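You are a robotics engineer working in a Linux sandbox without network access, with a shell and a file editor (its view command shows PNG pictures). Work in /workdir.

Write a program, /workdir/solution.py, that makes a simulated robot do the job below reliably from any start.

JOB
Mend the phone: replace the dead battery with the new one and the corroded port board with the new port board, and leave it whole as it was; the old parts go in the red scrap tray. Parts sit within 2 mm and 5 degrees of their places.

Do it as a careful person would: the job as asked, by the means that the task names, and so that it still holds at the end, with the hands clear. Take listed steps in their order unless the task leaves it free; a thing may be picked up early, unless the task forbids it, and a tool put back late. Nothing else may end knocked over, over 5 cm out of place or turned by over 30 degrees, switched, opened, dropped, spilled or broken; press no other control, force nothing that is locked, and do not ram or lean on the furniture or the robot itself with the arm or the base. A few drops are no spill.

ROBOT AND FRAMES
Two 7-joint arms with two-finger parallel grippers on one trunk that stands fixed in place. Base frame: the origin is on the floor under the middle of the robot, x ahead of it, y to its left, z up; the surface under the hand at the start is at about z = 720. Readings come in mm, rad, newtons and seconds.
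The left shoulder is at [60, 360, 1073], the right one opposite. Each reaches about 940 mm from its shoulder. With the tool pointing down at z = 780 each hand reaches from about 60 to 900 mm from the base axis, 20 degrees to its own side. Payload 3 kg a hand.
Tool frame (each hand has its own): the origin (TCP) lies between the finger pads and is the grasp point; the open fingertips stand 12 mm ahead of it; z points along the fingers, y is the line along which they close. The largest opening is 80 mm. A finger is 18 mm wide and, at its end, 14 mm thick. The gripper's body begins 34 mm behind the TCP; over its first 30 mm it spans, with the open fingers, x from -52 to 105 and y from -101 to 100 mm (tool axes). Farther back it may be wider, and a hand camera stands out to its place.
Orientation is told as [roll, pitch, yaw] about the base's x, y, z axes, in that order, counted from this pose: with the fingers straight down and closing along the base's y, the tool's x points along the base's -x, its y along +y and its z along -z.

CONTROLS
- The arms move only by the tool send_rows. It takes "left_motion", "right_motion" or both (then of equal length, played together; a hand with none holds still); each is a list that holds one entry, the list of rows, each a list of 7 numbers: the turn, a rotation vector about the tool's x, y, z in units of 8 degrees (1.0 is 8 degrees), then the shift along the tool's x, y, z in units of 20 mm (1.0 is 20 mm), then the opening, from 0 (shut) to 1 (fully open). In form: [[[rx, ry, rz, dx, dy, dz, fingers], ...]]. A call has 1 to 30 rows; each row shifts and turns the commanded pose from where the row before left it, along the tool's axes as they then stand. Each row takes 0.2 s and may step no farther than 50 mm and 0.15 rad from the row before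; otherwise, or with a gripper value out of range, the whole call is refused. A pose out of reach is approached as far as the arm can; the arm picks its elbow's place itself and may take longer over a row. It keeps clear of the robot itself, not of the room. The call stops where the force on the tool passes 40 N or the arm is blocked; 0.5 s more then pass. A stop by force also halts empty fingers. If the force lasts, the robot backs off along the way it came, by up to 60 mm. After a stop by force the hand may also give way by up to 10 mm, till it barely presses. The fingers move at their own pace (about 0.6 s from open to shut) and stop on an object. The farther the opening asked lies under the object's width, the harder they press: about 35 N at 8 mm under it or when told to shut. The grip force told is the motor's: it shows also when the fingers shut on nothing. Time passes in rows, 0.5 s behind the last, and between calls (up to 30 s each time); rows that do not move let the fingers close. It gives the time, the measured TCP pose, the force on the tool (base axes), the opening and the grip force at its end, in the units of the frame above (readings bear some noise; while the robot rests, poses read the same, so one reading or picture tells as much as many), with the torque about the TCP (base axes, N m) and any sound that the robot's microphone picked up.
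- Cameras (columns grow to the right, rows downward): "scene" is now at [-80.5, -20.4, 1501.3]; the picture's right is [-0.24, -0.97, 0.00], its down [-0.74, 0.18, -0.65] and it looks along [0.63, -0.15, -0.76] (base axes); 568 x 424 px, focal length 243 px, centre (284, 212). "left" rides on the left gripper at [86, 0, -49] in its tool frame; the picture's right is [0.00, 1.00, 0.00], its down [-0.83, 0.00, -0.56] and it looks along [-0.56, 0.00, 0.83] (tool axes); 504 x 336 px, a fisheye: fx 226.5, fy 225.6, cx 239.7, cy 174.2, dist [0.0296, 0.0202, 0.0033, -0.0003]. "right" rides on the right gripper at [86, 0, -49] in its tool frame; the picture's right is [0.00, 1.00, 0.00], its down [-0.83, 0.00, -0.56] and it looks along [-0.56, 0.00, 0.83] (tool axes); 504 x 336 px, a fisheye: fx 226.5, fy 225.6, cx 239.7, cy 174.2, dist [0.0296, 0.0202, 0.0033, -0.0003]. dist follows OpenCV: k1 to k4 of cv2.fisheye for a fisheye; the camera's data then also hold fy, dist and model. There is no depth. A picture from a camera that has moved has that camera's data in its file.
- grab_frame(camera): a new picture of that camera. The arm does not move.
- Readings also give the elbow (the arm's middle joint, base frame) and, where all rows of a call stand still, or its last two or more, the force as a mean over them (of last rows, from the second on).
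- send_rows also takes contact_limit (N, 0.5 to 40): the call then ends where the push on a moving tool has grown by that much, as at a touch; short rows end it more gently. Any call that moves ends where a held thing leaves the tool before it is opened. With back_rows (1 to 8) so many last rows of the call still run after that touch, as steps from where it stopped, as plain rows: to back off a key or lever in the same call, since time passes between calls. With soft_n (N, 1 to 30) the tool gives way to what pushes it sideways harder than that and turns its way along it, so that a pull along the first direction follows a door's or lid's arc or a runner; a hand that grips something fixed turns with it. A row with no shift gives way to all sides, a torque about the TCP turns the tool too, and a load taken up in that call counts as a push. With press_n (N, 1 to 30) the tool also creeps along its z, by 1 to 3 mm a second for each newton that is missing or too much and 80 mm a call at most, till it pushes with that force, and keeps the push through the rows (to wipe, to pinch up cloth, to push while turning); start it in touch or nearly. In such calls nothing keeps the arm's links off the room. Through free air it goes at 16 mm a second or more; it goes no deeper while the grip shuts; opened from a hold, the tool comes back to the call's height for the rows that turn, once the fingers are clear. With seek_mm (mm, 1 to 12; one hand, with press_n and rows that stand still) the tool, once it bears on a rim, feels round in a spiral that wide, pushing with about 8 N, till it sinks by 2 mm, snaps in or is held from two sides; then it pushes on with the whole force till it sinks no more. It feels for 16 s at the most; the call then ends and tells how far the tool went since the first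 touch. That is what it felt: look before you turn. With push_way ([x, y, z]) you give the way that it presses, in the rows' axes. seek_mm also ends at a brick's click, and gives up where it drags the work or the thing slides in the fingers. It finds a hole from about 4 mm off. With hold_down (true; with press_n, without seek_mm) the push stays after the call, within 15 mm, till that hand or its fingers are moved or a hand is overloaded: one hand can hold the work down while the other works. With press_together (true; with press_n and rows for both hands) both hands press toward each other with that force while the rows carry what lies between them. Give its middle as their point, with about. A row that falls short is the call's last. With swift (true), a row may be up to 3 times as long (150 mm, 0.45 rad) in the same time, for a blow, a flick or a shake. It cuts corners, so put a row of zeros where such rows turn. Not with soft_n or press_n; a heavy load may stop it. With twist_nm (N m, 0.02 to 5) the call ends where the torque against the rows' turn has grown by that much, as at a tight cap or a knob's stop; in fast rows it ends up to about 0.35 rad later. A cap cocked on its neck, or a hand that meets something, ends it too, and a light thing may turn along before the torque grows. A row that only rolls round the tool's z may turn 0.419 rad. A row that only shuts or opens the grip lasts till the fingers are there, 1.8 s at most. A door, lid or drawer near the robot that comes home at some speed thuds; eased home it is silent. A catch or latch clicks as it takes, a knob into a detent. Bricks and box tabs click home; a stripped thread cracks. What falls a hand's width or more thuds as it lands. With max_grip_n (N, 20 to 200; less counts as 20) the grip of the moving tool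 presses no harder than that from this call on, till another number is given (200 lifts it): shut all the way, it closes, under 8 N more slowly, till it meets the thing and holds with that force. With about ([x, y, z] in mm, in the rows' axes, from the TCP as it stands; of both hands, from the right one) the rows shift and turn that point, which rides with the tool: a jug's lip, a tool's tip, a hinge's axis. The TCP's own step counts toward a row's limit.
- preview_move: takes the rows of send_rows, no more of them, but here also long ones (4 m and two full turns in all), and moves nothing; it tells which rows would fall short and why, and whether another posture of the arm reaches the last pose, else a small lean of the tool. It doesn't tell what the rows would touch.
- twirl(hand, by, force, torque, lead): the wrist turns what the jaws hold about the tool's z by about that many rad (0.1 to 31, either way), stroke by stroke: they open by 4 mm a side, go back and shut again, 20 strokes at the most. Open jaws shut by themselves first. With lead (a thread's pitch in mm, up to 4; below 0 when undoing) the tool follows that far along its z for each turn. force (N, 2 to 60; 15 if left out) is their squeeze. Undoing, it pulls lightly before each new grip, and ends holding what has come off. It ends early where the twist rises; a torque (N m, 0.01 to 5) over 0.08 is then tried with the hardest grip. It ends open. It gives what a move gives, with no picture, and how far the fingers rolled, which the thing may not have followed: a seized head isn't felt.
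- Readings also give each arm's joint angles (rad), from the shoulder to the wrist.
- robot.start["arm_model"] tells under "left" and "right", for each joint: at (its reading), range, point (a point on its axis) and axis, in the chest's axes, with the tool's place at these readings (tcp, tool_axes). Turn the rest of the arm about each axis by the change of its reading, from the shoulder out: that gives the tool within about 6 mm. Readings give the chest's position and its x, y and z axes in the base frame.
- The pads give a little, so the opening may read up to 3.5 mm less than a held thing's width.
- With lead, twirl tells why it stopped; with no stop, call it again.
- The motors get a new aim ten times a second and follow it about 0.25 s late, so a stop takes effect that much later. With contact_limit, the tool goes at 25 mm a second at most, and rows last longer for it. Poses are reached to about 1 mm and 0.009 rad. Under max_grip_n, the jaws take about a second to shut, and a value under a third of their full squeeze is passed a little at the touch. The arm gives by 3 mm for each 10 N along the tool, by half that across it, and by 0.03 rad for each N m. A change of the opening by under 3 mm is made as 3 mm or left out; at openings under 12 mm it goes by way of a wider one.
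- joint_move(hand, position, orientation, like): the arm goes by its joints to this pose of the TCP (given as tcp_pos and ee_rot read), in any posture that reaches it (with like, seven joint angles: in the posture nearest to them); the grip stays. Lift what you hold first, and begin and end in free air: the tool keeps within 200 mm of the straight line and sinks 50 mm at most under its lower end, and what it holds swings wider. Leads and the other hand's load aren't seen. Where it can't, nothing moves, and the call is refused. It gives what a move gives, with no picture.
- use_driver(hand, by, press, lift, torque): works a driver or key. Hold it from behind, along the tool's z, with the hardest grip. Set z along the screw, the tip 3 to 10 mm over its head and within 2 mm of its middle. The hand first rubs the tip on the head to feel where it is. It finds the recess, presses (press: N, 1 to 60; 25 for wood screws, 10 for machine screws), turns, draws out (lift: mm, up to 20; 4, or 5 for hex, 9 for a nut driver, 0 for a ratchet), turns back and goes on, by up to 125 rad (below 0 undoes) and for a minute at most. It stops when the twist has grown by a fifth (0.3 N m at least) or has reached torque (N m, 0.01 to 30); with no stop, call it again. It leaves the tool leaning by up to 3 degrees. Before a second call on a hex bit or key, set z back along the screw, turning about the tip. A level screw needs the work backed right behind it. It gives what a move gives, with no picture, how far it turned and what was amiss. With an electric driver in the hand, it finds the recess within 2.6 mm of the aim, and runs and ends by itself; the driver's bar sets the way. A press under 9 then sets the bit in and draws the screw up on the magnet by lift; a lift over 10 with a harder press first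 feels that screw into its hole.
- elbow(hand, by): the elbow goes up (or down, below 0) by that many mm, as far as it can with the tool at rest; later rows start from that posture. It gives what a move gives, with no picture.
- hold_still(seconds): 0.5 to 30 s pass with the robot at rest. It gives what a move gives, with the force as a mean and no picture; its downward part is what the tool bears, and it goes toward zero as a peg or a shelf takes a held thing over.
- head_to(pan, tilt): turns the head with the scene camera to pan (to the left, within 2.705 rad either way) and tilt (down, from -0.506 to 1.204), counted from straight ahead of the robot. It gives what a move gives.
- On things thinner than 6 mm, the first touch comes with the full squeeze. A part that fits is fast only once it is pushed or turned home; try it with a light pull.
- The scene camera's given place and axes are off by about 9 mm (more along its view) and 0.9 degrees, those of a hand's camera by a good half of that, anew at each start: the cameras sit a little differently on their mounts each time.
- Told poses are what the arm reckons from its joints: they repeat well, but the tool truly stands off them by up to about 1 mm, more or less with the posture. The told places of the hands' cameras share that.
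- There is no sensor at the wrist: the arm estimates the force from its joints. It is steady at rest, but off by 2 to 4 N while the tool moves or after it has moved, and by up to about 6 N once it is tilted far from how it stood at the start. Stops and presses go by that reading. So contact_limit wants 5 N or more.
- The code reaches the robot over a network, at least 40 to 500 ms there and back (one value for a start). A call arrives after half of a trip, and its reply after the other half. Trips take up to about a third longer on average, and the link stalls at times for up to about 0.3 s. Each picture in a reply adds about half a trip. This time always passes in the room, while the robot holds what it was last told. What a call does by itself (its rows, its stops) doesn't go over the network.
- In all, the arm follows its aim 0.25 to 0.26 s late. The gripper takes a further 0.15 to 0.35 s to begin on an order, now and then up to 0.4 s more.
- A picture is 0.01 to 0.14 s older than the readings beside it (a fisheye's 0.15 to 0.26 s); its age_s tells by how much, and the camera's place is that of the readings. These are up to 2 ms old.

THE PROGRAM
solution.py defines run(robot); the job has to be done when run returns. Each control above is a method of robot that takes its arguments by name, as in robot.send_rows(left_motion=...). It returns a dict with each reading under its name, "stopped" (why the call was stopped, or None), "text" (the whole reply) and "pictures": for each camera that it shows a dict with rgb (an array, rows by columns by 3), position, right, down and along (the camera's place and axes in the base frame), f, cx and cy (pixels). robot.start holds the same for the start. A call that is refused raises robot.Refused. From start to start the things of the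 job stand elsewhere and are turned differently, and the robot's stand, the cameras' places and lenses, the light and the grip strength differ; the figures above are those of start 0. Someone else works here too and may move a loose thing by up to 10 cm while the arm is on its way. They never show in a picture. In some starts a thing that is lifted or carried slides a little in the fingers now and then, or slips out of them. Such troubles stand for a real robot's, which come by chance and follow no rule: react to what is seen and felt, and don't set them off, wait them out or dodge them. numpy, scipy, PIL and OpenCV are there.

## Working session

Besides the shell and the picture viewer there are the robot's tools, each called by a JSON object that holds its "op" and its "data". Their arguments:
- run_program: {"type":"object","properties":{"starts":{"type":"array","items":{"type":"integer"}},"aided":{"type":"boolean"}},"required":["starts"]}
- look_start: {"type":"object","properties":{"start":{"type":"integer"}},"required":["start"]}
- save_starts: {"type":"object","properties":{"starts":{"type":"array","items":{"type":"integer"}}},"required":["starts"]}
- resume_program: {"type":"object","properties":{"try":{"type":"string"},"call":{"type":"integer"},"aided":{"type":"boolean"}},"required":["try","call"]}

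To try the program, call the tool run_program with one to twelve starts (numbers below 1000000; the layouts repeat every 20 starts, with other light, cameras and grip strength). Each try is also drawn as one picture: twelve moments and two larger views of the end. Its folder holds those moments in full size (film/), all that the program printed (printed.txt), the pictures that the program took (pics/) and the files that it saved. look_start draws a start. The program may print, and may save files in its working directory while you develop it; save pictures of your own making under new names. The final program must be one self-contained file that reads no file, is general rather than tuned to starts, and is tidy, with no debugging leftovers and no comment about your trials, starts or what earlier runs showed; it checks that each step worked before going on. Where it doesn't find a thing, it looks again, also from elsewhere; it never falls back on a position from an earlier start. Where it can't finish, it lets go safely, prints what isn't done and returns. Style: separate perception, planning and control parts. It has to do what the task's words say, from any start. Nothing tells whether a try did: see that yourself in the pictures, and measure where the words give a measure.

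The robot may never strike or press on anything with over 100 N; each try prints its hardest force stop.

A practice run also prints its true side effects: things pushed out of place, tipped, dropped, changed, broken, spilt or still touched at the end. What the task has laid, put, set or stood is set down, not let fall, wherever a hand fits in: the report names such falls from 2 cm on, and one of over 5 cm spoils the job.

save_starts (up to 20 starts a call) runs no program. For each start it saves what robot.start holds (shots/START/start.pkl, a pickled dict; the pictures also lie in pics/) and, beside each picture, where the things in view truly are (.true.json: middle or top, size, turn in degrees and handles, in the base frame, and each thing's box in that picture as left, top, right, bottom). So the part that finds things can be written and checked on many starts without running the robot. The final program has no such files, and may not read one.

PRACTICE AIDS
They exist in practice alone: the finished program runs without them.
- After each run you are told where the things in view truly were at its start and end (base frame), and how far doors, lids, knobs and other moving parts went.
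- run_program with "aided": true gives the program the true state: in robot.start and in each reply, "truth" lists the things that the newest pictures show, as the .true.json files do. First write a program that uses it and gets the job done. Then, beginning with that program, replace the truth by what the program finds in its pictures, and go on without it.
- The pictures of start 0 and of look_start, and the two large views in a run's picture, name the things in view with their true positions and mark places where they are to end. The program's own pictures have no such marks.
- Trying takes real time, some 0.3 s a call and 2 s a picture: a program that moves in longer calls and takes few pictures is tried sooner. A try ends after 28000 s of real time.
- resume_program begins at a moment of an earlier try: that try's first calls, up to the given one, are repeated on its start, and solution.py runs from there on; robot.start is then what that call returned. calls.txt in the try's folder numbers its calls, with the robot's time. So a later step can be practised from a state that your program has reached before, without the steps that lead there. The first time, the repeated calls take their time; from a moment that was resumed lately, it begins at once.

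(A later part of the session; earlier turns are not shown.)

```bash
cd /workdir && cat src/a_geometry.py src/b_models.py src/d_plan.py
```

```text
"""Mend the phone: strip it, scrap the dead battery and corroded port board, rebuild it.

The file has five parts: geometry, models of the things, perception, planning and control,
followed by the job that ties them together. Lengths are in mm, angles in rad, forces in N.
A pose is a 4 x 4 matrix.
"""
from dataclasses import dataclass, replace
from functools import cache
from itertools import islice, product

import cv2
import numpy as np
from scipy import ndimage
from scipy.optimize import least_squares
from scipy.spatial.transform import Rotation


class Failed(Exception):
    """A step did not work; the message says what was seen or felt."""


# ======================================================================================
# Geometry
# ======================================================================================

def pose(x=0.0, y=0.0, z=0.0, yaw=0.0):
    c, s = np.cos(yaw), np.sin(yaw)
    return np.array([[c, -s, 0, x], [s, c, 0, y], [0, 0, 1, z], [0, 0, 0, 1]], float)


def motion(shift=(0, 0, 0), turn=(0, 0, 0)):
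    """The pose made of a shift and a rotation vector."""
    result = np.eye(4)
    result[:3, :3] = Rotation.from_rotvec(np.array(turn, float)).as_matrix()
    result[:3, 3] = shift
    return result


def inverse(frame):
    return np.linalg.inv(frame)


def transform(frame, points):
    return np.asarray(points, float) @ frame[:3, :3].T + frame[:3, 3]


def raised(frame, by):
    return pose(z=by) @ frame


def at_height(frame, z):
    return raised(frame, z - frame[2, 3])


def yaw_of(frame):
    return np.arctan2(frame[1, 0], frame[0, 0])


def tilt_of(frame):
    return np.arccos(min(1.0, abs(frame[2, 2])))


def levelled(frame):
    return pose(*frame[:3, 3], yaw_of(frame))


def turn_of(frame):
    return Rotation.from_matrix(frame[:3, :3]).as_rotvec()


def apart(one, other):
    """Level distance between two poses."""
    return np.linalg.norm(one[:2, 3] - other[:2, 3])


def turned(one, other):
    """The angle between two poses."""
    return np.linalg.norm(turn_of(inverse(one) @ other))


def wrapped(angle):
    return (angle + np.pi) % (2 * np.pi) - np.pi


def unit(vectors):
    return vectors / (np.linalg.norm(vectors, axis=-1, keepdims=True) + 1e-12)


@dataclass
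class Box:
    frame: np.ndarray       # at its middle
    half: np.ndarray

    def carried(self, frame):
        return Box(frame @ self.frame, self.half)

    def grown(self, by):
        return Box(self.frame, self.half + by)

    def holds(self, points):
        return np.all(np.abs(transform(inverse(self.frame), points)) < self.half, axis=-1)

    def hides(self, points, eye):
        start = transform(inverse(self.frame), eye)
        ray = transform(inverse(self.frame), points) - start + 1e-9
        one, other = (-self.half - start) / ray, (self.half - start) / ray
        enters, leaves = np.minimum(one, other).max(-1), np.maximum(one, other).min(-1)
        return (enters < leaves) & (enters < 1) & (leaves > 0)

    def meets(self, other):
        """Whether two boxes overlap: they do unless some axis separates them."""
        gap = other.frame[:3, 3] - self.frame[:3, 3]
        if np.linalg.norm(gap) > np.linalg.norm(self.half) + np.linalg.norm(other.half):
            return False
        mine, theirs = self.frame[:3, :3].T, other.frame[:3, :3].T
        axes = np.vstack([mine, theirs, np.cross(mine[:, None], theirs).reshape(9, 3)])
        widths = np.abs(axes @ mine.T) @ self.half + np.abs(axes @ theirs.T) @ other.half
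        return bool(np.all(np.abs(axes @ gap) <= widths + 1e-9))

    @property
    def top(self):
        return self.frame[2, 3] + np.abs(self.frame[2, :3]) @ self.half

    @property
    def bottom(self):
        return 2 * self.frame[2, 3] - self.top


def box(width, length, bottom, top, x=0.0, y=0.0):
    return Box(pose(x, y, (bottom + top) / 2), np.array([width, length, top - bottom]) / 2)


def placed(boxes, frame):
    return [solid.carried(frame) for solid in boxes]


def collide(ones, others):
    return any(one.meets(other) for one in ones for other in others)


# ======================================================================================
# Models. A thing's origin is the middle of its underside; x runs across the phone, y toward
# its camera end. An edge is told by a mix of red, green and blue that is higher inside it.
# ======================================================================================

TABLE = 720.0       # each arm counts its heights so that the table's top lies here
TEAL, BLUE, WARM, RED = (-1, 0.5, 0.5), (-1, 0, 1), (1, 0, -1), (1, -1, 0)
GREEN, YELLOW, LIGHT, DARK = (-1, 1, 0), (0, 1, -1), (0.3, 0.3, 0.3), (-0.3, -0.3, -0.3)


@dataclass
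class Edge:
    points: np.ndarray      # spots along the edge by corners of its cross-section by 3
    normals: np.ndarray
    colour: tuple
    spacing: float

    def silhouette(self, eye):
        """At each spot, the corner of the cross-section that looks outermost from eye."""
        rays = self.points - eye
        spread = np.einsum("nkc,nc->nk", rays, self.normals) / np.maximum(-rays[..., 2], 1)
        return self.points[np.arange(len(rays)), spread.argmax(axis=1)]


@dataclass(eq=False)
class Model:
    name: str
    size: tuple
    edges: list
    solids: list = None         # the room that it takes up; its bounding box if left out
    berth: float = 0.0          # the hand keeps this much farther off
    seat: np.ndarray = None     # where a part belongs in the phone
    catch: bool = False         # it snaps into its seat
    symmetric: bool = False     # it looks the same after half a turn

    def __post_init__(self):
        self.width, self.length, self.height = self.size
        self.solids = self.solids or [box(self.width, self.length, 0, self.height)]
        self.spots = np.concatenate([edge.points[:, -1] for edge in self.edges])
        self.radius = np.linalg.norm(self.spots[:, :2], axis=1).max()


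def edge_through(spots, normals, section, colour, spacing):
    """section is a height, or the (inset, height) corners of the side from the bottom up."""
    corners = [(0, section)] if np.isscalar(section) else section
    points = [[(*(spot - inset * normal), z) for inset, z in corners]
              for spot, normal in zip(spots, normals)]
    return [Edge(np.array(points), np.pad(normals, ((0, 0), (0, 1))), colour, spacing)]


def line(start, end, section, colour, spacing=2.0):
    """A straight edge with the inside on its left."""
    run = np.subtract(end, start)
    spots = np.linspace(start, end, max(2, round(np.hypot(*run) / spacing) + 1))
    normals = np.tile(unit(run[::-1] * [1, -1]), (len(spots), 1))
    return edge_through(spots, normals, section, colour, spacing)


def rectangle(x0, x1, y0, y1, section, colour, corner=1.0, spacing=1.5, sides="SENW"):
    ends = {"S": ((x0 + corner, y0), (x1 - corner, y0)),
            "E": ((x1, y0 + corner), (x1, y1 - corner)),
            "N": ((x1 - corner, y1), (x0 + corner, y1)),
            "W": ((x0, y1 - corner), (x0, y0 + corner))}
    return [edge for side in sides for edge in line(*ends[side], section, colour, spacing)]


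def circle(x, y, radius, z, colour, spacing=2.0):
    angles = np.linspace(0, 2 * np.pi, round(2 * np.pi * radius / spacing), endpoint=False)
    normals = np.column_stack([np.cos(angles), np.sin(angles)])
    return edge_through([x, y] + radius * normals, normals, z, colour, spacing)


def rounded_corners(x, y, radius, section, colour):
    """The four corners of an outline that spans from -x to x and from -y to y."""
    angles = np.radians([angle for angle in np.arange(0, 360, 22.5) if angle % 90])
    normals = np.column_stack([np.cos(angles), np.sin(angles)])
    spots = np.sign(normals) * [x - radius, y - radius] + radius * normals
    return edge_through(spots, normals, section, colour, 0.4 * radius)


def stripe(start, end, width, z, colour, spacing=2.0):
    side = unit(np.subtract(end, start))[::-1] * [1, -1] * width / 2
    return (line(start + side, end + side, z, colour, spacing)
            + line(end - side, start - side, z, colour, spacing))


def cover_edges(z):
    side = [(0, z), (0, z + 6.7), (1.5, z + 8.6)]
    return (rectangle(-29.9, 29.9, -62.9, 62.9, side, TEAL, corner=9, spacing=4)
            + rectangle(-22.7, -5.8, 38.4, 55.2, z + 8.8, DARK, corner=5, spacing=1)
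            + circle(0.2, 50.3, 2.1, z + 8.8, WARM, spacing=1.5))


def bridge_edges(length):
    """The outline of a black plate that stands on a leg at either side."""
    return (rectangle(-26.5, 26.5, -length / 2, length / 2, [(0, 0.2), (0, 6.2)], DARK,
                      corner=1.5, spacing=3.5, sides="EW")
            + rectangle(-23, 23, -length / 2, length / 2, [(0, 4.8), (0, 6.2)], DARK,
                        corner=1.5, spacing=8, sides="NS"))


def leaflet_model():
    """The instruction sheet: white paper with dark panels, leaning back from its foot."""
    lean = motion(turn=(np.radians(63), 0, 0))
    edges = (rectangle(-210, 210, 2, 220, 0, LIGHT, corner=5, spacing=10, sides="SEW")
             + rectangle(116, 181, 15, 110, 0, DARK, corner=5, spacing=8)
             + rectangle(-203, -104, 10, 112, 0, DARK, corner=5, spacing=10, sides="SE")
             + rectangle(-100, 203, 147, 245, 0, DARK, corner=5, spacing=10, sides="SE"))
    for edge in edges:
        edge.points = transform(lean, edge.points)
    sheet = box(420, 300, -150, 0, y=150).carried(lean)
    return Model("leaflet", (420, 135, 265), edges, [sheet], berth=15)


CLAMP_EDGES = (rectangle(-60, 60, -84.9, 84.9, [(0, 4), (0, 14), (1, 15.3)], DARK, 5, 4)
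               + rectangle(-7, 7, 93, 105, [(2, 22), (0, 27), (2, 32)], YELLOW, 2, sides="EW"))
CLAMP_SOLIDS = [box(120, 170, 0, 15.3), box(34, 152, 15, 33), box(18, 32, 16, 36, y=89),
                box(62, 128, 28, 35.5), box(50, 86, 35, 37.1, y=-17), box(50, 30, 35, 37, y=41),
                box(14, 14, 35, 41, x=-14, y=47)]
MAIN_BOARD_EDGES = (rectangle(-25.2, 25.2, 26.2, 56.5, 36.7, BLUE, spacing=2, sides="EW")
                    + rectangle(-3.2, 23, 31, 48, 39.5, WARM, spacing=2, sides="SW")
                    + rectangle(-19.3, -9, 28, 31.3, 38, WARM, corner=1.2, spacing=2))
PHONE = Model("phone", (120, 170, 44), CLAMP_EDGES + MAIN_BOARD_EDGES, CLAMP_SOLIDS)
CLOSED_PHONE = Model("phone", (120, 170, 44), CLAMP_EDGES + cover_edges(35), CLAMP_SOLIDS)
CLAMP_BASE = CLAMP_SOLIDS[0].top

TRAY_FLOOR, TRAY_SIDE = 4.0, [(5, 0), (1, 3.7), (0.6, 28.3)]
TRAY = Model(
    "scrap tray", (130, 150, 28),
    rectangle(-65, 65, -75, 75, TRAY_SIDE, RED, corner=14, spacing=6)
    + rounded_corners(65, 75, 12.3, TRAY_SIDE, RED),
    [box(130, 150, 0, TRAY_FLOOR), box(4, 150, 0, 28, x=-63), box(4, 150, 0, 28, x=63),
     box(130, 4, 0, 28, y=-73), box(130, 4, 0, 28, y=73)], symmetric=True)
MAT = Model(
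    "mat of new parts", (130, 170, 10),
    rectangle(-64.9, 64.9, -84.7, 84.7, [(0, 0), (0, 3)], YELLOW, corner=12, spacing=6),
    [box(130, 170, 0, 3), box(22, 150, 0, 10)], symmetric=True)
LEAFLET = leaflet_model()
HOLDERS = (PHONE, TRAY, MAT)

COVER = Model("back cover", (60, 126, 8.8), cover_edges(0), seat=pose(0, 0, 35), catch=True)
COIL = Model(
    "coil plate", (53, 44, 6.2),
    bridge_edges(44) + circle(0, 0, 19.2, 6.3, WARM) + circle(0, 0, 7.5, 6.3, BLUE),
    seat=pose(0, -6, 35.5), catch=True, symmetric=True)
SPEAKER = Model(
    "loudspeaker", (53, 19, 6.2),
    bridge_edges(19) + rectangle(-4.1, 20.2, -6.65, 6.65, 6.3, LIGHT, corner=2.5, spacing=0.9),
    seat=pose(0, -49, 35.5), catch=True)

CELL_SIDE = [(0, 0), (0, 5)]
NEW_BATTERY = Model(
    "new battery", (44, 58, 4.6),
    rectangle(-21.8, 21.8, -28.8, 24, CELL_SIDE, BLUE, spacing=2, sides="SEW")
    + line((21, 23.9), (-7, 23.9), 5, BLUE) + line((-10, 22.3), (-17, 22.3), 5, BLUE, 1)
    + rectangle(-21.8, 21.8, 24, 29.1, CELL_SIDE, RED, spacing=2, sides="ENW")
    + stripe((-14.7, 12), (-14.7, 16.5), 1.5, 5, LIGHT, 1)
    + stripe((-2.2, 12), (-2.2, 16.5), 1.4, 5, LIGHT, 1),
    seat=COIL.seat)
DEAD_BATTERY = Model(
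    "dead battery", (44, 58, 4.6),
    line((-7, 23.9), (21, 23.9), 5, YELLOW)
    + rectangle(-21.8, 21.8, 24, 29.1, CELL_SIDE, YELLOW, spacing=2, sides="ENW")
    + stripe((-15, 0), (15, -25), 2.2, 5, RED) + stripe((15, 0), (-15, -25), 2.2, 5, RED),
    seat=COIL.seat)

BOARD_SIDE, SOCKET_SIDE, CHIP_SIDE = [(0, 0.3), (0, 1.4)], [(0, 2.4), (0, 3.3)], [(0, 1.4), (0, 3)]
NEW_BOARD = Model(
    "new port board", (44, 19, 3.3),
    line((21, 6.3), (13.5, 6.3), BOARD_SIDE, RED, 1.5)
    + line((-9.5, 6.3), (-21, 6.3), BOARD_SIDE, RED, 1.5)
    + line((-13, -9.15), (-6.5, -9.15), BOARD_SIDE, RED, 1.5)
    + line((5.5, -9.15), (14, -9.15), BOARD_SIDE, RED, 1.5)
    + rectangle(-22, 21.8, 1, 6.3, BOARD_SIDE, RED, spacing=1, sides="EW")
    + rectangle(-21.8, -14.2, -8.4, 0, SOCKET_SIDE, GREEN, sides="EN")
    + rectangle(-4.9, 4.2, -9.5, -1.9, SOCKET_SIDE, GREEN, sides="ENW")
    + rectangle(14.8, 21.5, -6.4, 0.7, CHIP_SIDE, GREEN, sides="NW")
    + circle(9.2, -5.1, 2, 2.3, YELLOW, 1.5),
    seat=SPEAKER.seat)
OLD_BOARD = Model(
    "corroded port board", (44, 19, 3.3),
    rectangle(-21.8, -14.2, -8.4, 0, SOCKET_SIDE, GREEN)
    + rectangle(-4.9, 4.2, -9.5, -1.9, SOCKET_SIDE, GREEN, sides="S")
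    + rectangle(14.8, 21.5, -6.4, 0.7, CHIP_SIDE, DARK, sides="SNW")
    + rectangle(-3.3, 9.3, 5.3, 9.3, [(0, 1.4), (0, 2.4)], DARK, sides="SW")
    + rectangle(-2.5, 8, 6.2, 7.9, 2.5, WARM, sides="NS")
    + circle(9.2, -5.1, 2, 2.3, WARM, 1.5) + circle(-8.4, -2.1, 1.9, 1.6, LIGHT, 1.5)
    + line((-1.5, 4), (-3.3, -1), 1.6, GREEN, 1) + line((14, 1.5), (10.5, 4.6), 1.6, GREEN, 1),
    seat=SPEAKER.seat)


# ======================================================================================
# Planning
# ======================================================================================

WIDEST, FINGERTIP = 80.0, 12.0
FINGER_SECTIONS = [(18, 14, -3, FINGERTIP), (22, 27, -34, -3)]
PALM = [box(92, 204, -130, -34, x=-6), box(80, 60, -90, -34, x=70)]     # with the camera
CARRY_HEIGHTS = TABLE + np.array([50, 58, 60, 62, 66, 72, 85, 120, 180, 260, 340])
LOOK_HEIGHT = TABLE + 62        # the least one of the tool; the fingertips just clear the phone
# The tool with its fingertips at the origin, closing along x, its camera toward y.
ACROSS = np.array([[0, 1, 0, 0], [1, 0, 0, 0], [0, 0, -1, FINGERTIP], [0, 0, 0, 1]])
TABLETOP = box(4000, 4000, 0, TABLE)
QUARTERS = (0, 2, 1, 3)         # quarter turns, the lengthwise ones first
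PULLS = (0, 35, 70, 105)        # toward the shoulder, to look at what is nearly out of reach


def finger_solids(opening, shut=None):
    """The fingers in the tool's frame, with the room that they sweep to the width shut."""
    inner = (opening if shut is None else shut) / 2
    solids = []
    for side, (width, thickness, back, front) in product((1, -1), FINGER_SECTIONS):
        outer = opening / 2 + thickness
        solids.append(box(width, outer - inner, back, front, y=side * (inner + outer) / 2))
    return solids


def hand_solids(opening, shut=None):
    return PALM + finger_solids(opening, shut)


class Reach:
    """What one arm can reach, reckoned from its lengths and the range of its last joint."""

    def __init__(self, start, side):
        model = start["arm_model"][side]
        points, axes = np.array(model["point"]), np.array(model["axis"])
        hand = model["tcp"] - points[4]
        self.shoulder = start["chest position"] + points[0] @ np.array(start["chest axes"])
        self.span = 0.98 * np.linalg.norm(points[[3, 4]] - points[[0, 3]], axis=1).sum()
        self.behind, self.beside = abs(hand @ axes[-1]), np.linalg.norm(np.cross(hand, axes[-1]))
        self.sense = -np.sign(axes[-1] @ model["tool_axes"][2])
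        self.limits = model["range"][-1]
        self.middle = 0.0       # yaw less bearing at which the last joint is in mid-range
        self.rest = motion(self.shoulder + [330, 0, 40], (0, np.pi, 0))

    def bearing(self, tool):
        return np.arctan2(*(tool[:2, 3] - self.shoulder[:2])[::-1])

    def note_wrist(self, tool, angle):
        self.middle = (yaw_of(tool) - self.bearing(tool)
                       - self.sense * (angle - np.mean(self.limits)))

    def twist(self, tool):
        return wrapped(yaw_of(tool) - self.bearing(tool) - self.middle)

    def slack(self, tool):
        shoulder = transform(inverse(tool), self.shoulder)
        return self.span - np.hypot(np.hypot(*shoulder[:2]) - self.beside,
                                    shoulder[2] + self.behind)

    def covers(self, tool):
        return self.slack(tool) > 0 and abs(self.twist(tool)) < np.ptp(self.limits) / 2 - 0.3

    def leaning(self, frame, angle):
        """The frame tipped about its origin so that its top comes toward the shoulder."""
        bearing = self.bearing(frame)
        turn = angle * np.array([np.sin(bearing), -np.cos(bearing), 0])
        return motion(frame[:3, 3], turn) @ motion(-frame[:3, 3]) @ frame

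    def path(self, start, end, step, eased=False):
        """Poses on the straight way to end, turning the way round that the wrist allows."""
        spin = self.twist(end) - self.twist(start) + self.bearing(end) - self.bearing(start)
        lean = turn_of(inverse(start) @ pose(yaw=-spin) @ end)
        shift = end[:3, 3] - start[:3, 3]
        rows = max(np.linalg.norm(shift) / step, (abs(spin) + np.linalg.norm(lean)) / 0.14)
        shares = np.linspace(0, 1, int(rows * (np.pi / 2 if eased else 1)) + 2)[1:]
        waypoints = []
        for share in (1 - np.cos(np.pi * shares)) / 2 if eased else shares:
            waypoints.append(pose(yaw=share * spin) @ start @ motion(turn=share * lean))
            waypoints[-1][:3, 3] = start[:3, 3] + share * shift
        return waypoints


def fits(reach, tool, solids, obstacles):
    return reach.covers(tool) and not collide(placed(solids, tool), obstacles)


def route(reach, start, end, solids, obstacles):
    """The corners of the lowest clear way up from start and over to above end."""
    solids = [solid.grown(3) for solid in solids]
    for height in np.unique(CARRY_HEIGHTS.clip(max(start[2, 3], end[2, 3]))):
        corners = [at_height(start, height), at_height(end, height)]
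        if not any(collide(placed(solids, tool), obstacles) for tool in reach.path(*corners, 10)):
            return corners
    raise Failed("the way is blocked")


def stance(place, extent):
    """A tool pose whose camera looks steeply down on a thing of this extent along its y."""
    camera_height = max(106, 0.8 * extent + 20)
    tool = levelled(place) @ pose(y=0.42 * extent - 70, z=camera_height - 61) @ ACROSS
    return at_height(tool, max(tool[2, 3], LOOK_HEIGHT))


def in_sight(tool, points):
    """Whether points lie well inside the picture of the hand's camera."""
    rays = unit(transform(inverse(tool @ NOMINAL_MOUNT), points))
    return np.all((rays[:, 2] > np.cos(FISHEYE_RIM)) & (np.abs(rays[:, 1]) < 0.62))


def footprint(size):
    """Points spread over the underside of a thing."""
    return np.array(list(product(*[np.linspace(-0.5, 0.5, 7)] * 2, [0]))) * size


def stereo_stances(reach, place, size, obstacles):
    """Pairs of tool poses, side by side, from which to look at a place; the best first."""
    solids = [solid.grown(5) for solid in PALM]
    inward, outline = unit(reach.shoulder[:2] - place[:2, 3]), transform(place, footprint(size))
    options = product(PULLS, np.radians([0, 45, -45, 90, -90, 135, -135, 180]))
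    for pull, turn in sorted(options, key=lambda option: option[0] + 70 * abs(option[1])):
        extent = np.abs([np.sin(turn), np.cos(turn)]) @ size[:2]
        middle = pose(*pull * inward, pull / 2) @ stance(levelled(place) @ pose(yaw=turn), extent)
        pair = [middle @ pose(y=side) for side in (-28, 28)]
        if all(fits(reach, tool, solids, obstacles) and in_sight(tool, outline) for tool in pair):
            yield pair


def circling_stances(reach, place, extent, obstacles):
    """Tool poses from which to look at a place from all sides.

    They stand by turns left and right of it: views that all turn about one axis could not
    tell a turn of the camera on the hand from a turn of the thing.
    """
    solids = [solid.grown(20) for solid in hand_solids(WIDEST)]
    inward = unit(reach.shoulder[:2] - place[:2, 3])
    for sixth in (0, 1, 2, -1, -2, 3):
        tool = stance(levelled(place) @ pose(yaw=sixth * np.pi / 3), extent)
        options = [pose(*pull * inward) @ tool @ pose(y=35 * (-1) ** sixth) for pull in PULLS]
        yield from islice((tool for tool in options if fits(reach, tool, solids, obstacles)), 1)


@dataclass
class Grip:
    part: Model
    hold: np.ndarray        # the tool's pose in the part's frame
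    width: float            # of the part between the fingers
    opening: float          # of the fingers before and after
    plain: bool             # upright and across the part, as its seat wants it
    deeper: float           # how much farther down the fingertips feel for what is under them


def grips(part):
    """All ways to hold a part, the best first."""
    lowest = 1.8 if part.catch else 0.9
    lifts = np.linspace(lowest, part.height - 1.6, 3)
    leans, shifts = (0, 0.3, -0.3, 0.55, -0.55), (0, -0.22, 0.22, -0.44, 0.44)
    for lean, quarters, lift, shift in product(leans, QUARTERS, lifts, shifts):
        width, length = np.roll(part.size[:2], quarters)
        if width + 10 <= WIDEST:
            hold = (pose(yaw=quarters * np.pi / 2)
                    @ motion((0, shift * length, lift + 9 * abs(lean)), (lean, 0, 0)) @ ACROSS)
            plain = not (lean or quarters % 2) and abs(shift) < 0.3
            yield Grip(part, hold, width, width + 10, plain, lift - lowest)


def can_hold(reach, grip, place, obstacles):
    solids = hand_solids(grip.opening, grip.width)
    return fits(reach, place @ grip.hold, solids, [TABLETOP, *obstacles])


class Seat:
    """The goal of a part's own place in the phone."""
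    holder = PHONE

    def reached(self, bench, part, within=1.4):
        seat, place = bench.seat(part), bench.places[part]
        return (apart(seat, place) < within and turned(seat, place) < within / 20
                and abs(seat[2, 3] - place[2, 3]) < within + 0.8)

    def spots(self, bench, reach, grip):
        seat = bench.seat(grip.part)
        if grip.plain and can_hold(reach, grip, raised(seat, 4), bench.solids(without=grip.part)):
            yield seat


class Scrap:
    """The goal of lying in the scrap tray."""
    holder = TRAY

    def reached(self, bench, part):
        inside = box(TRAY.width - 2, TRAY.length - 2, 1, TRAY.height).carried(bench.places[TRAY])
        return inside.holds(transform(bench.places[part], footprint(part.size))).all()

    def spots(self, bench, reach, grip):
        obstacles = [solid.grown([4, 4, 0]) for solid in bench.solids(without=grip.part)]
        offsets = sorted(product(range(-48, 49, 8), repeat=2),
                         key=lambda offset: np.hypot(offset[0] / 3, abs(offset[1]) - 30))
        floors, leans = (TRAY_FLOOR, TRAY_FLOOR + DEAD_BATTERY.height), (0, 0.15, 0.3, 0.55)
        for floor, lean, quarters, offset in product(floors, leans, QUARTERS, offsets):
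            flat = bench.places[TRAY] @ pose(*offset, floor, quarters * np.pi / 2)
            spot = reach.leaning(flat, lean)
            if not reach.covers(spot @ grip.hold):
                continue
            load = placed(grip.part.solids + placed(hand_solids(grip.opening), grip.hold), spot)
            spot = raised(spot, flat[2, 3] - min(solid.bottom for solid in load))
            if (can_hold(reach, grip, raised(spot, 0.5), obstacles)
                    and not collide(placed(grip.part.solids, raised(flat, 0.5)), obstacles)):
                yield spot


class Aside:
    """The goal of lying on the bare table, within easy reach and with room for the fingers."""
    holder = None

    def reached(self, bench, part):
        return bench.places[part][2, 3] < TABLE + 2.5

    def spots(self, bench, reach, grip):
        part, phone = grip.part, bench.places[PHONE]
        obstacles = [solid.grown([8, 8, 0]) for solid in bench.solids(without=part)]
        room = [box(part.width + 38, part.length + 12, 0, part.height), *placed(PALM, ACROSS)]
        underside, options = footprint(part.size), []
        for x, y, turn in product(*[range(-300, 301, 12)] * 2, (0, np.pi / 2, -np.pi / 2)):
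            spot = phone @ pose(x, y, 0, turn)
            margin, slack = bench.margin(transform(spot, underside)), reach.slack(spot @ grip.hold)
            if margin > 15 and slack > 8:
                tightness = 4 * max(70 - margin, 0) + 3 * max(STRAY - slack, 0)
                options.append((np.hypot(x, y) + 120 * abs(turn) + tightness, spot))
        for _, spot in sorted(options, key=lambda option: option[0]):
            if not collide(placed(room, spot), obstacles) and can_hold(reach, grip, spot, obstacles):
                yield spot


SEAT, SCRAP, ASIDE = Seat(), Scrap(), Aside()


def first(options):
    return next(iter(options), None)


def usable_grips(bench, reach, part):
    """The grips with which an arm can take a part from where it lies."""
    place, obstacles = bench.places[part], bench.solids(without=part)
    seated = SEAT.reached(bench, part, within=2)
    for grip in grips(part):
        if not seated:
            if can_hold(reach, grip, place, obstacles):
                yield grip
        elif grip.plain and can_hold(reach, grip, raised(place, 4), obstacles):
            # Round a part without a catch, the fingertips stand on the ribs of its pocket.
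            yield grip if part.catch else replace(grip, opening=grip.width + 3, deeper=5)


@dataclass
class Transfer:
    reach: Reach
    grip: Grip
    goal: object
    spot: np.ndarray


def plan_transfer(bench, reaches, part, goal):
    """A part's next move: to its goal or, where no grip serves both ends, aside first."""
    for stage, reach in product((goal, ASIDE), reaches):
        for grip in islice(usable_grips(bench, reach, part), 40):
            for spot in stage.spots(bench, reach, grip):
                return Transfer(reach, grip, stage, spot)
    raise Failed(f"no hand can get at the {part.name}")
```

```bash
cd /workdir && cat src/c_percept.py
```

```text
# ======================================================================================
# Perception
# ======================================================================================

NOMINAL_MOUNT = np.array([[0, -0.8272, -0.5619, 86], [1, 0, 0, 0],
                          [0, -0.5619, 0.8272, -49], [0, 0, 0, 1]])
FISHEYE_RIM = 1.03      # angle off the axis at which the lens's picture ends
FAINT_EDGE = 5.0        # grey levels; a weaker step counts as no edge
FLAT = (0, 1, 5)        # freedoms of a thing that lies on a known surface: x, y, yaw
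UPRIGHT = (0, 1, 2, 5)
FREE = (0, 1, 2, 3, 4, 5)
LIKELY, SURE, CLEAR = 0.5, 0.65, 0.8    # scores of a sighting
WORK_AREA, WORK_RADIUS = pose(600, 0, TABLE), 520       # the table within the arms' reach
STRAY = 130.0           # how far from its last place a thing is looked for in one picture


class View:
    """A picture, the pose of its camera, and the boxes that block part of its sight."""

    def __init__(self, picture, tool=None, mount=None, blockers=()):
        self.rgb = picture["rgb"].astype(np.float32)
        self.focal = np.array([picture["f"], picture.get("fy", picture["f"])])
        self.centre = np.array([picture["cx"], picture["cy"]])
        self.distortion = picture["dist"] if picture.get("model") == "fisheye" else None
        self.tool, self.blockers = tool, list(blockers)
        if tool is None:
            self.camera = np.eye(4)
            self.camera[:3] = np.transpose([picture[key] for key in
                                            ("right", "down", "along", "position")])
        else:
            self.camera = tool @ mount

    def project(self, points, camera=None):
        local = transform(inverse(self.camera if camera is None else camera), points)
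        if self.distortion is None:
            return self.centre + self.focal * local[..., :2] / np.maximum(local[..., 2:], 1)
        radius = np.linalg.norm(local[..., :2], axis=-1, keepdims=True) + 1e-9
        angle = np.arctan2(radius, local[..., 2:])
        bent = angle * np.polyval([*self.distortion[::-1], 1], angle ** 2)
        return self.centre + self.focal * local[..., :2] * bent / radius

    def sees(self, points, blockers=()):
        """Which points lie inside the picture with no box in front of them."""
        pixels = self.project(points)
        seen = np.all((pixels > 3) & (pixels < np.array(self.rgb.shape[1::-1]) - 4), axis=-1)
        eye = self.camera[:3, 3]
        seen &= unit(points - eye) @ self.camera[:3, 2] > np.cos(FISHEYE_RIM)
        for solid in [*self.blockers, *blockers]:
            seen &= ~solid.grown(-1.2).hides(points, eye)
        return seen

    def sample(self, pixels):
        flat = pixels.reshape(len(pixels), -1, 2).astype(np.float32)
        values = cv2.remap(self.rgb, flat, None, cv2.INTER_CUBIC, borderMode=cv2.BORDER_REPLICATE)
        return values.reshape(*pixels.shape[:-1], 3)

    def from_above(self, grid, z):
        """The picture laid on the level plane at z, and the cells that it covers."""
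        points = grid.points(z)
        return self.sample(self.project(points)), self.sees(points)


@dataclass
class Grid:
    """Square cells round a centre; the first index runs along x, the second along y."""
    centre: np.ndarray
    radius: float
    cell: float

    @property
    def half(self):
        return int(np.ceil(self.radius / self.cell))

    def points(self, z):
        steps = np.arange(-self.half, self.half + 1) * self.cell
        x, y = np.meshgrid(self.centre[0] + steps, self.centre[1] + steps, indexing="ij")
        return np.dstack([x, y, np.full_like(x, z)])

    def index(self, points):
        cells = np.rint((points[..., :2] - self.centre[:2]) / self.cell).astype(int) + self.half
        cells = np.clip(cells, 0, 2 * self.half)
        return cells[..., 0], cells[..., 1]


@dataclass
class Sighting:
    pose: np.ndarray
    score: float        # share of the visible model edges that the pictures bear out


def candidates(view, model, guess, radius, swing=np.pi, count=4):
    """Rough poses of a level thing within radius and swing of guess, by matching its edges."""
    centre = guess[:3, 3]
    range_to = np.linalg.norm(view.camera[:3, 3] - centre)
    cell = max(min(model.radius / 28, 4), 0.6 * range_to / view.focal[0])
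    places = Grid(centre, radius, cell)
    border = int(model.radius / cell) + 2
    area = Grid(centre, (places.half + border - 0.5) * cell, cell)

    @cache
    def layer(level):
        return view.from_above(area, centre[2] + level * 2 * cell)

    @cache
    def slopes(colour, level):
        image, seen = layer(level)
        smooth = cv2.GaussianBlur(image @ np.float32(colour), (0, 0), 1.1)
        slope = np.array(np.gradient(smooth)) * ndimage.binary_erosion(seen, border_value=1)
        return slope / (np.hypot(*slope) + np.float32(3))

    spots = []
    for edge in model.edges:
        stride = max(1, round(2.5 * cell / edge.spacing))
        spots += [(slopes(edge.colour, round(point[2] / (2 * cell))), point[:2], normal[:2])
                  for point, normal in zip(edge.points[::stride, -1], edge.normals[::stride])]
    swing = min(swing, np.pi / 2) if model.symmetric else swing
    size, yaws = 2 * places.half + 1, yaw_of(guess) + np.arange(-swing, swing, np.pi / 48)
    scores = np.zeros((len(yaws), size, size), np.float32)
    for score, yaw in zip(scores, yaws):
        turn = pose(yaw=yaw)[:2, :2]
        for slope, point, normal in spots:
            i, j = np.rint(turn @ point / cell).astype(int) + border
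            for component, weight in zip(slope, np.float32(turn @ normal)):
                score -= weight * component[i:i + size, j:j + size]
    found, points = [], places.points(centre[2])
    for _ in range(count):
        k, i, j = np.unravel_index(scores.argmax(), scores.shape)
        found.append(pose(*points[i, j], yaws[k]))
        scores[np.abs(wrapped(yaws - yaws[k])) < 0.5,
               max(i - 4, 0):i + 5, max(j - 4, 0):j + 5] = -np.inf
    return found


@dataclass
class EdgeMatches:
    """Model points, and for each the spot across its edge where the picture's step lies."""
    points: np.ndarray
    pixels: np.ndarray
    normals: np.ndarray
    weights: np.ndarray

    def misses(self, view, frame, camera=None):
        offsets = view.project(transform(frame, self.points), camera) - self.pixels
        return np.sum(offsets * self.normals, axis=1)


def match_edges(view, model, frame, reach):
    """Search reach pixels to both sides of each visible model edge for its step in colour."""
    eye = transform(inverse(frame), view.camera[:3, 3])
    points = np.concatenate([edge.silhouette(eye) for edge in model.edges])
    outward = np.concatenate([edge.normals for edge in model.edges])
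    colours = np.concatenate([[edge.colour] * len(edge.normals) for edge in model.edges])
    seen = view.sees(transform(frame, points), placed(model.solids, frame))
    if not seen.any():
        return EdgeMatches(np.zeros((0, 3)), np.zeros((0, 2)), np.zeros((0, 2)), np.zeros(0))
    points, outward, colours = points[seen], outward[seen], colours[seen]
    pixels, ahead, outside = (view.project(transform(frame, points + 0.3 * step))
                              for step in (0, np.cross([0, 0, 1], outward), outward))
    along = unit(ahead - pixels)
    across = along[:, ::-1] * [1, -1]
    across *= np.sign(np.sum((outside - pixels) * across, axis=1, keepdims=True))
    offsets = np.arange(-reach - 2, reach + 2.01, 0.25)
    strips = (pixels[:, None, None] + across[:, None, None] * offsets[:, None, None]
              + along[:, None, None] * np.arange(-1.5, 2)[:, None])
    profiles = np.einsum("nsc,nc->ns", view.sample(strips).mean(axis=2), colours)
    steps = -12 * ndimage.gaussian_filter1d(profiles, 2.5, order=1, mode="nearest")
    before, middle, after = steps[:, 7:-9], steps[:, 8:-8], steps[:, 9:-7]
    peaks = np.where((middle >= before) & (middle > after), middle, 0)
    rows = np.arange(len(peaks))
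    chosen = np.argmax(peaks * (1 - 0.4 * (offsets[8:-8] / reach) ** 2), axis=1)
    left, top, right = before[rows, chosen], middle[rows, chosen], after[rows, chosen]
    fine = np.clip(0.5 * (right - left) / (2 * top - left - right + 1e-9), -1, 1)
    found = pixels + across * (offsets[8:-8][chosen] + 0.25 * fine)[:, None]
    weights = np.clip((peaks[rows, chosen] - FAINT_EDGE) / (2 * FAINT_EDGE), 0, 1)
    return EdgeMatches(points, found, across, weights)


def agreement(views, matches, model, frame):
    hits = np.concatenate([(np.abs(match.misses(view, frame)) < 1) & (match.weights > 0)
                           for view, match in zip(views, matches)])
    enough = (0.3 if model.seat is None else 0.5) * len(model.spots) * len(views)
    return hits.sum() / max(len(hits), enough)


def nudged(frame, values, freedoms=FREE):
    """The pose moved in its own axes; turns count in hundredths of a radian."""
    full = np.zeros(6)
    full[list(freedoms)] = values
    return frame @ motion(full[:3], full[3:] / 100)


def fit(views, model, guess, freedoms=FLAT, reaches=(6, 3, 1.5), damping=0.1):
    """Refine a thing's pose till its edges lie on those in the pictures."""
    frame = guess
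    for reach in reaches:
        matches = [match_edges(view, model, frame, reach) for view in views]

        def residuals(values):
            moved = nudged(frame, values, freedoms)
            return np.concatenate([damping * values] + [match.weights * match.misses(view, moved)
                                                        for view, match in zip(views, matches)])

        solution = least_squares(residuals, np.zeros(len(freedoms)), loss="cauchy",
                                 f_scale=reach / 3, xtol=1e-4, ftol=1e-4)
        frame = nudged(frame, solution.x, freedoms)
    return Sighting(frame, agreement(views, matches, model, frame))


def best(sightings):
    return max(sightings, key=lambda sighting: sighting.score)


def detect(views, model, guess, radius, swing=np.pi, freedoms=FLAT):
    """The best sighting of a level thing within radius and swing of guess."""
    return best(fit(views, model, rough, freedoms, (5, 3, 1.5))
                for rough in candidates(views[0], model, guess, radius, swing))


def fit_mount(views, model, guess, mount):
    """Where a camera truly sits on its hand, from several views of a thing at a known height."""
    frame = guess
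    starts = [detect([view], model, guess, 35, 0.15, FREE).pose for view in views]
    for reach in (4, 3, 1.5, 1.5):
        matches = [match_edges(view, model, start, reach) for view, start in zip(views, starts)]

        def residuals(values):
            moved, seat = nudged(frame, values[6:], FLAT), nudged(mount, values[:6])
            return np.concatenate([0.1 * values] + [
                match.weights * match.misses(view, moved, view.tool @ seat)
                for view, match in zip(views, matches)])

        values = least_squares(residuals, np.zeros(9), loss="soft_l1", f_scale=0.4).x
        frame, mount = nudged(frame, values[6:], FLAT), nudged(mount, values[:6])
        starts = [frame] * len(views)
        for view in views:
            view.camera = view.tool @ mount
    return mount, Sighting(frame, agreement(views, matches, model, frame))


def fit_hold(view, part, hold):
    """The tool's pose in the frame of a held part: hold, unless the part is seen to have slid."""
    expected = view.tool @ inverse(hold)
    sighting = best(fit([view], part, expected @ pose(y=slide), (0, 1, 2, 3, 4))
                    for slide in (0, -4, 4, -8, 8))
    tipped = abs(turn_of(inverse(expected) @ sighting.pose)[0])
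    slid = apart(expected, sighting.pose) > 2 or tipped * part.length > 5
    return inverse(sighting.pose) @ view.tool if slid and sighting.score > LIKELY else hold


class Bench:
    """What is known of the bench: where each thing lies and where the table is bare."""

    def __init__(self, view):
        """Take stock from a picture of the whole bench."""
        self.places = {}
        for thing in (*HOLDERS, LEAFLET):
            model = CLOSED_PHONE if thing is PHONE else thing
            sighting = detect([view], model, WORK_AREA, WORK_RADIUS)
            if sighting.score > {PHONE: CLEAR, LEAFLET: LIKELY}.get(thing, SURE):
                self.places[thing] = sighting.pose
            elif thing is not LEAFLET:
                raise Failed(f"the {thing.name} is not in sight")
        self.grid = Grid(self.places[PHONE][:2, 3].copy(), 420, 4)
        self.margins = ndimage.distance_transform_edt(self._bare_table(view)) * self.grid.cell
        self.places.update({part: self.seat(part)
                            for part in (COVER, COIL, SPEAKER, DEAD_BATTERY, OLD_BOARD)})
        on_mat = pose(*self.places[MAT][:2, 3], TABLE + MAT.height, yaw_of(self.places[PHONE]))
        self.places.update({NEW_BATTERY: on_mat, NEW_BOARD: on_mat})

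    def _bare_table(self, view):
        """The cells of the patch that has the colour of the table round the holders."""
        image, seen = view.from_above(self.grid, TABLE)
        points = self.grid.points(TABLE)
        known = np.any([holder.solids[0].grown(18).carried(self.places[holder]).holds(points)
                        for holder in HOLDERS], axis=0)
        border = ndimage.binary_dilation(known, iterations=4) & ~known
        tone = np.log(cv2.GaussianBlur(image, (0, 0), 1).clip(0) + 10)
        tone -= np.median(tone[border], axis=0)
        alike = seen & (np.ptp(tone, axis=-1) < 0.1) & (np.abs(tone.mean(axis=-1)) < 0.35)
        patches, _ = ndimage.label(ndimage.binary_opening(alike | known, iterations=2))
        table = patches == np.bincount(patches[border & alike]).argmax()
        return ndimage.binary_closing(table, iterations=2)

    def margin(self, points):
        """How far points keep from the table's edge and from unknown things on it."""
        return self.margins[self.grid.index(points)].min()

    def solids(self, without=None):
        return [solid.grown(thing.berth) for thing, place in self.places.items()
                if thing is not without for solid in placed(thing.solids, place)]

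    def seat(self, part):
        return self.places[PHONE] @ part.seat

    def lying_on(self, holder):
        room = box(holder.width, holder.length, -5, 60).carried(self.places[holder])
        return [part for part, place in self.places.items()
                if part.seat is not None and room.holds(place[:3, 3])]

    def looks_of(self, holder):
        """A holder's model, partly hidden by what lies on it."""
        into = inverse(self.places[holder])
        return replace(holder, solids=holder.solids + [
            part.solids[0].carried(into @ self.places[part]) for part in self.lying_on(holder)])

    def rested(self, part, place):
        """The pose of a part that lies level on whatever is under place."""
        seat, place = self.seat(part), levelled(place)
        if apart(place, seat) < 3 and turned(place, seat) < 0.1:
            return at_height(place, seat[2, 3])
        under = box(part.width - 4, part.length - 4, -500, 3).carried(place)
        tops = [solid.top for solid in self.solids(without=part) if solid.meets(under)]
        return at_height(place, max([TABLE] + [top for top in tops if top < under.top]))

    def shift(self, by):
        """Move the whole map along the table."""
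        self.places = {thing: pose(*by) @ place for thing, place in self.places.items()}
        self.grid.centre += by

    def note(self, thing, place):
        """Record a thing's place; what lies on a holder goes along with it."""
        for part in self.lying_on(thing) if thing in HOLDERS else ():
            self.places[part] = place @ inverse(self.places[thing]) @ self.places[part]
        self.places[thing] = place

    def track(self, views):
        """Follow the holders that the views show; gives those that are still in their places."""
        unmoved = []
        for holder in HOLDERS:
            last, model = self.places[holder], self.looks_of(holder)
            if np.mean([view.sees(transform(last, holder.spots)) for view in views]) < 0.25:
                continue
            sighting = fit(views, model, last, damping=0.5)
            if sighting.score > SURE:
                unmoved.append(holder)
                # A view from the side is too coarse to tell of a small shift.
                if apart(views[0].camera, last) < holder.radius:
                    self.note(holder, sighting.pose)
            elif sighting.score < LIKELY:
                sighting = detect(views, model, last, STRAY, swing=0.5)
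                if sighting.score > CLEAR and apart(sighting.pose, last) > 15:
                    self.note(holder, sighting.pose)
        return unmoved

    def spot(self, views, thing, guess):
        """The best sighting of a thing at guess or, failing that, round it."""
        if thing in HOLDERS:
            model = self.looks_of(thing)
            sightings = [fit(views, model, guess)]
            if best(sightings).score < CLEAR:
                sightings.append(detect(views, model, guess, STRAY, swing=np.pi / 2))
            return best(sightings)
        self.track(views)
        sightings = [self._measure(views, thing, guess)]
        for height in sorted(TABLE + np.array([5, 20, 37]), key=lambda z: abs(z - guess[2, 3])):
            if best(sightings).score < CLEAR:
                sightings += [self._measure(views, thing, rough) for rough in
                              candidates(views[0], thing, at_height(guess, height), STRAY)]
        return best(sightings)

    def _measure(self, views, part, guess):
        """A part near guess: at rest on what is under it, unless the views tell otherwise."""
        free = fit(views, part, fit(views, part, guess, UPRIGHT).pose, FREE, (4, 2, 1.5))
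        flat = fit(views, part, self.rested(part, free.pose), FLAT, (3, 1.5))
        return flat if flat.score > free.score - 0.08 else free
```

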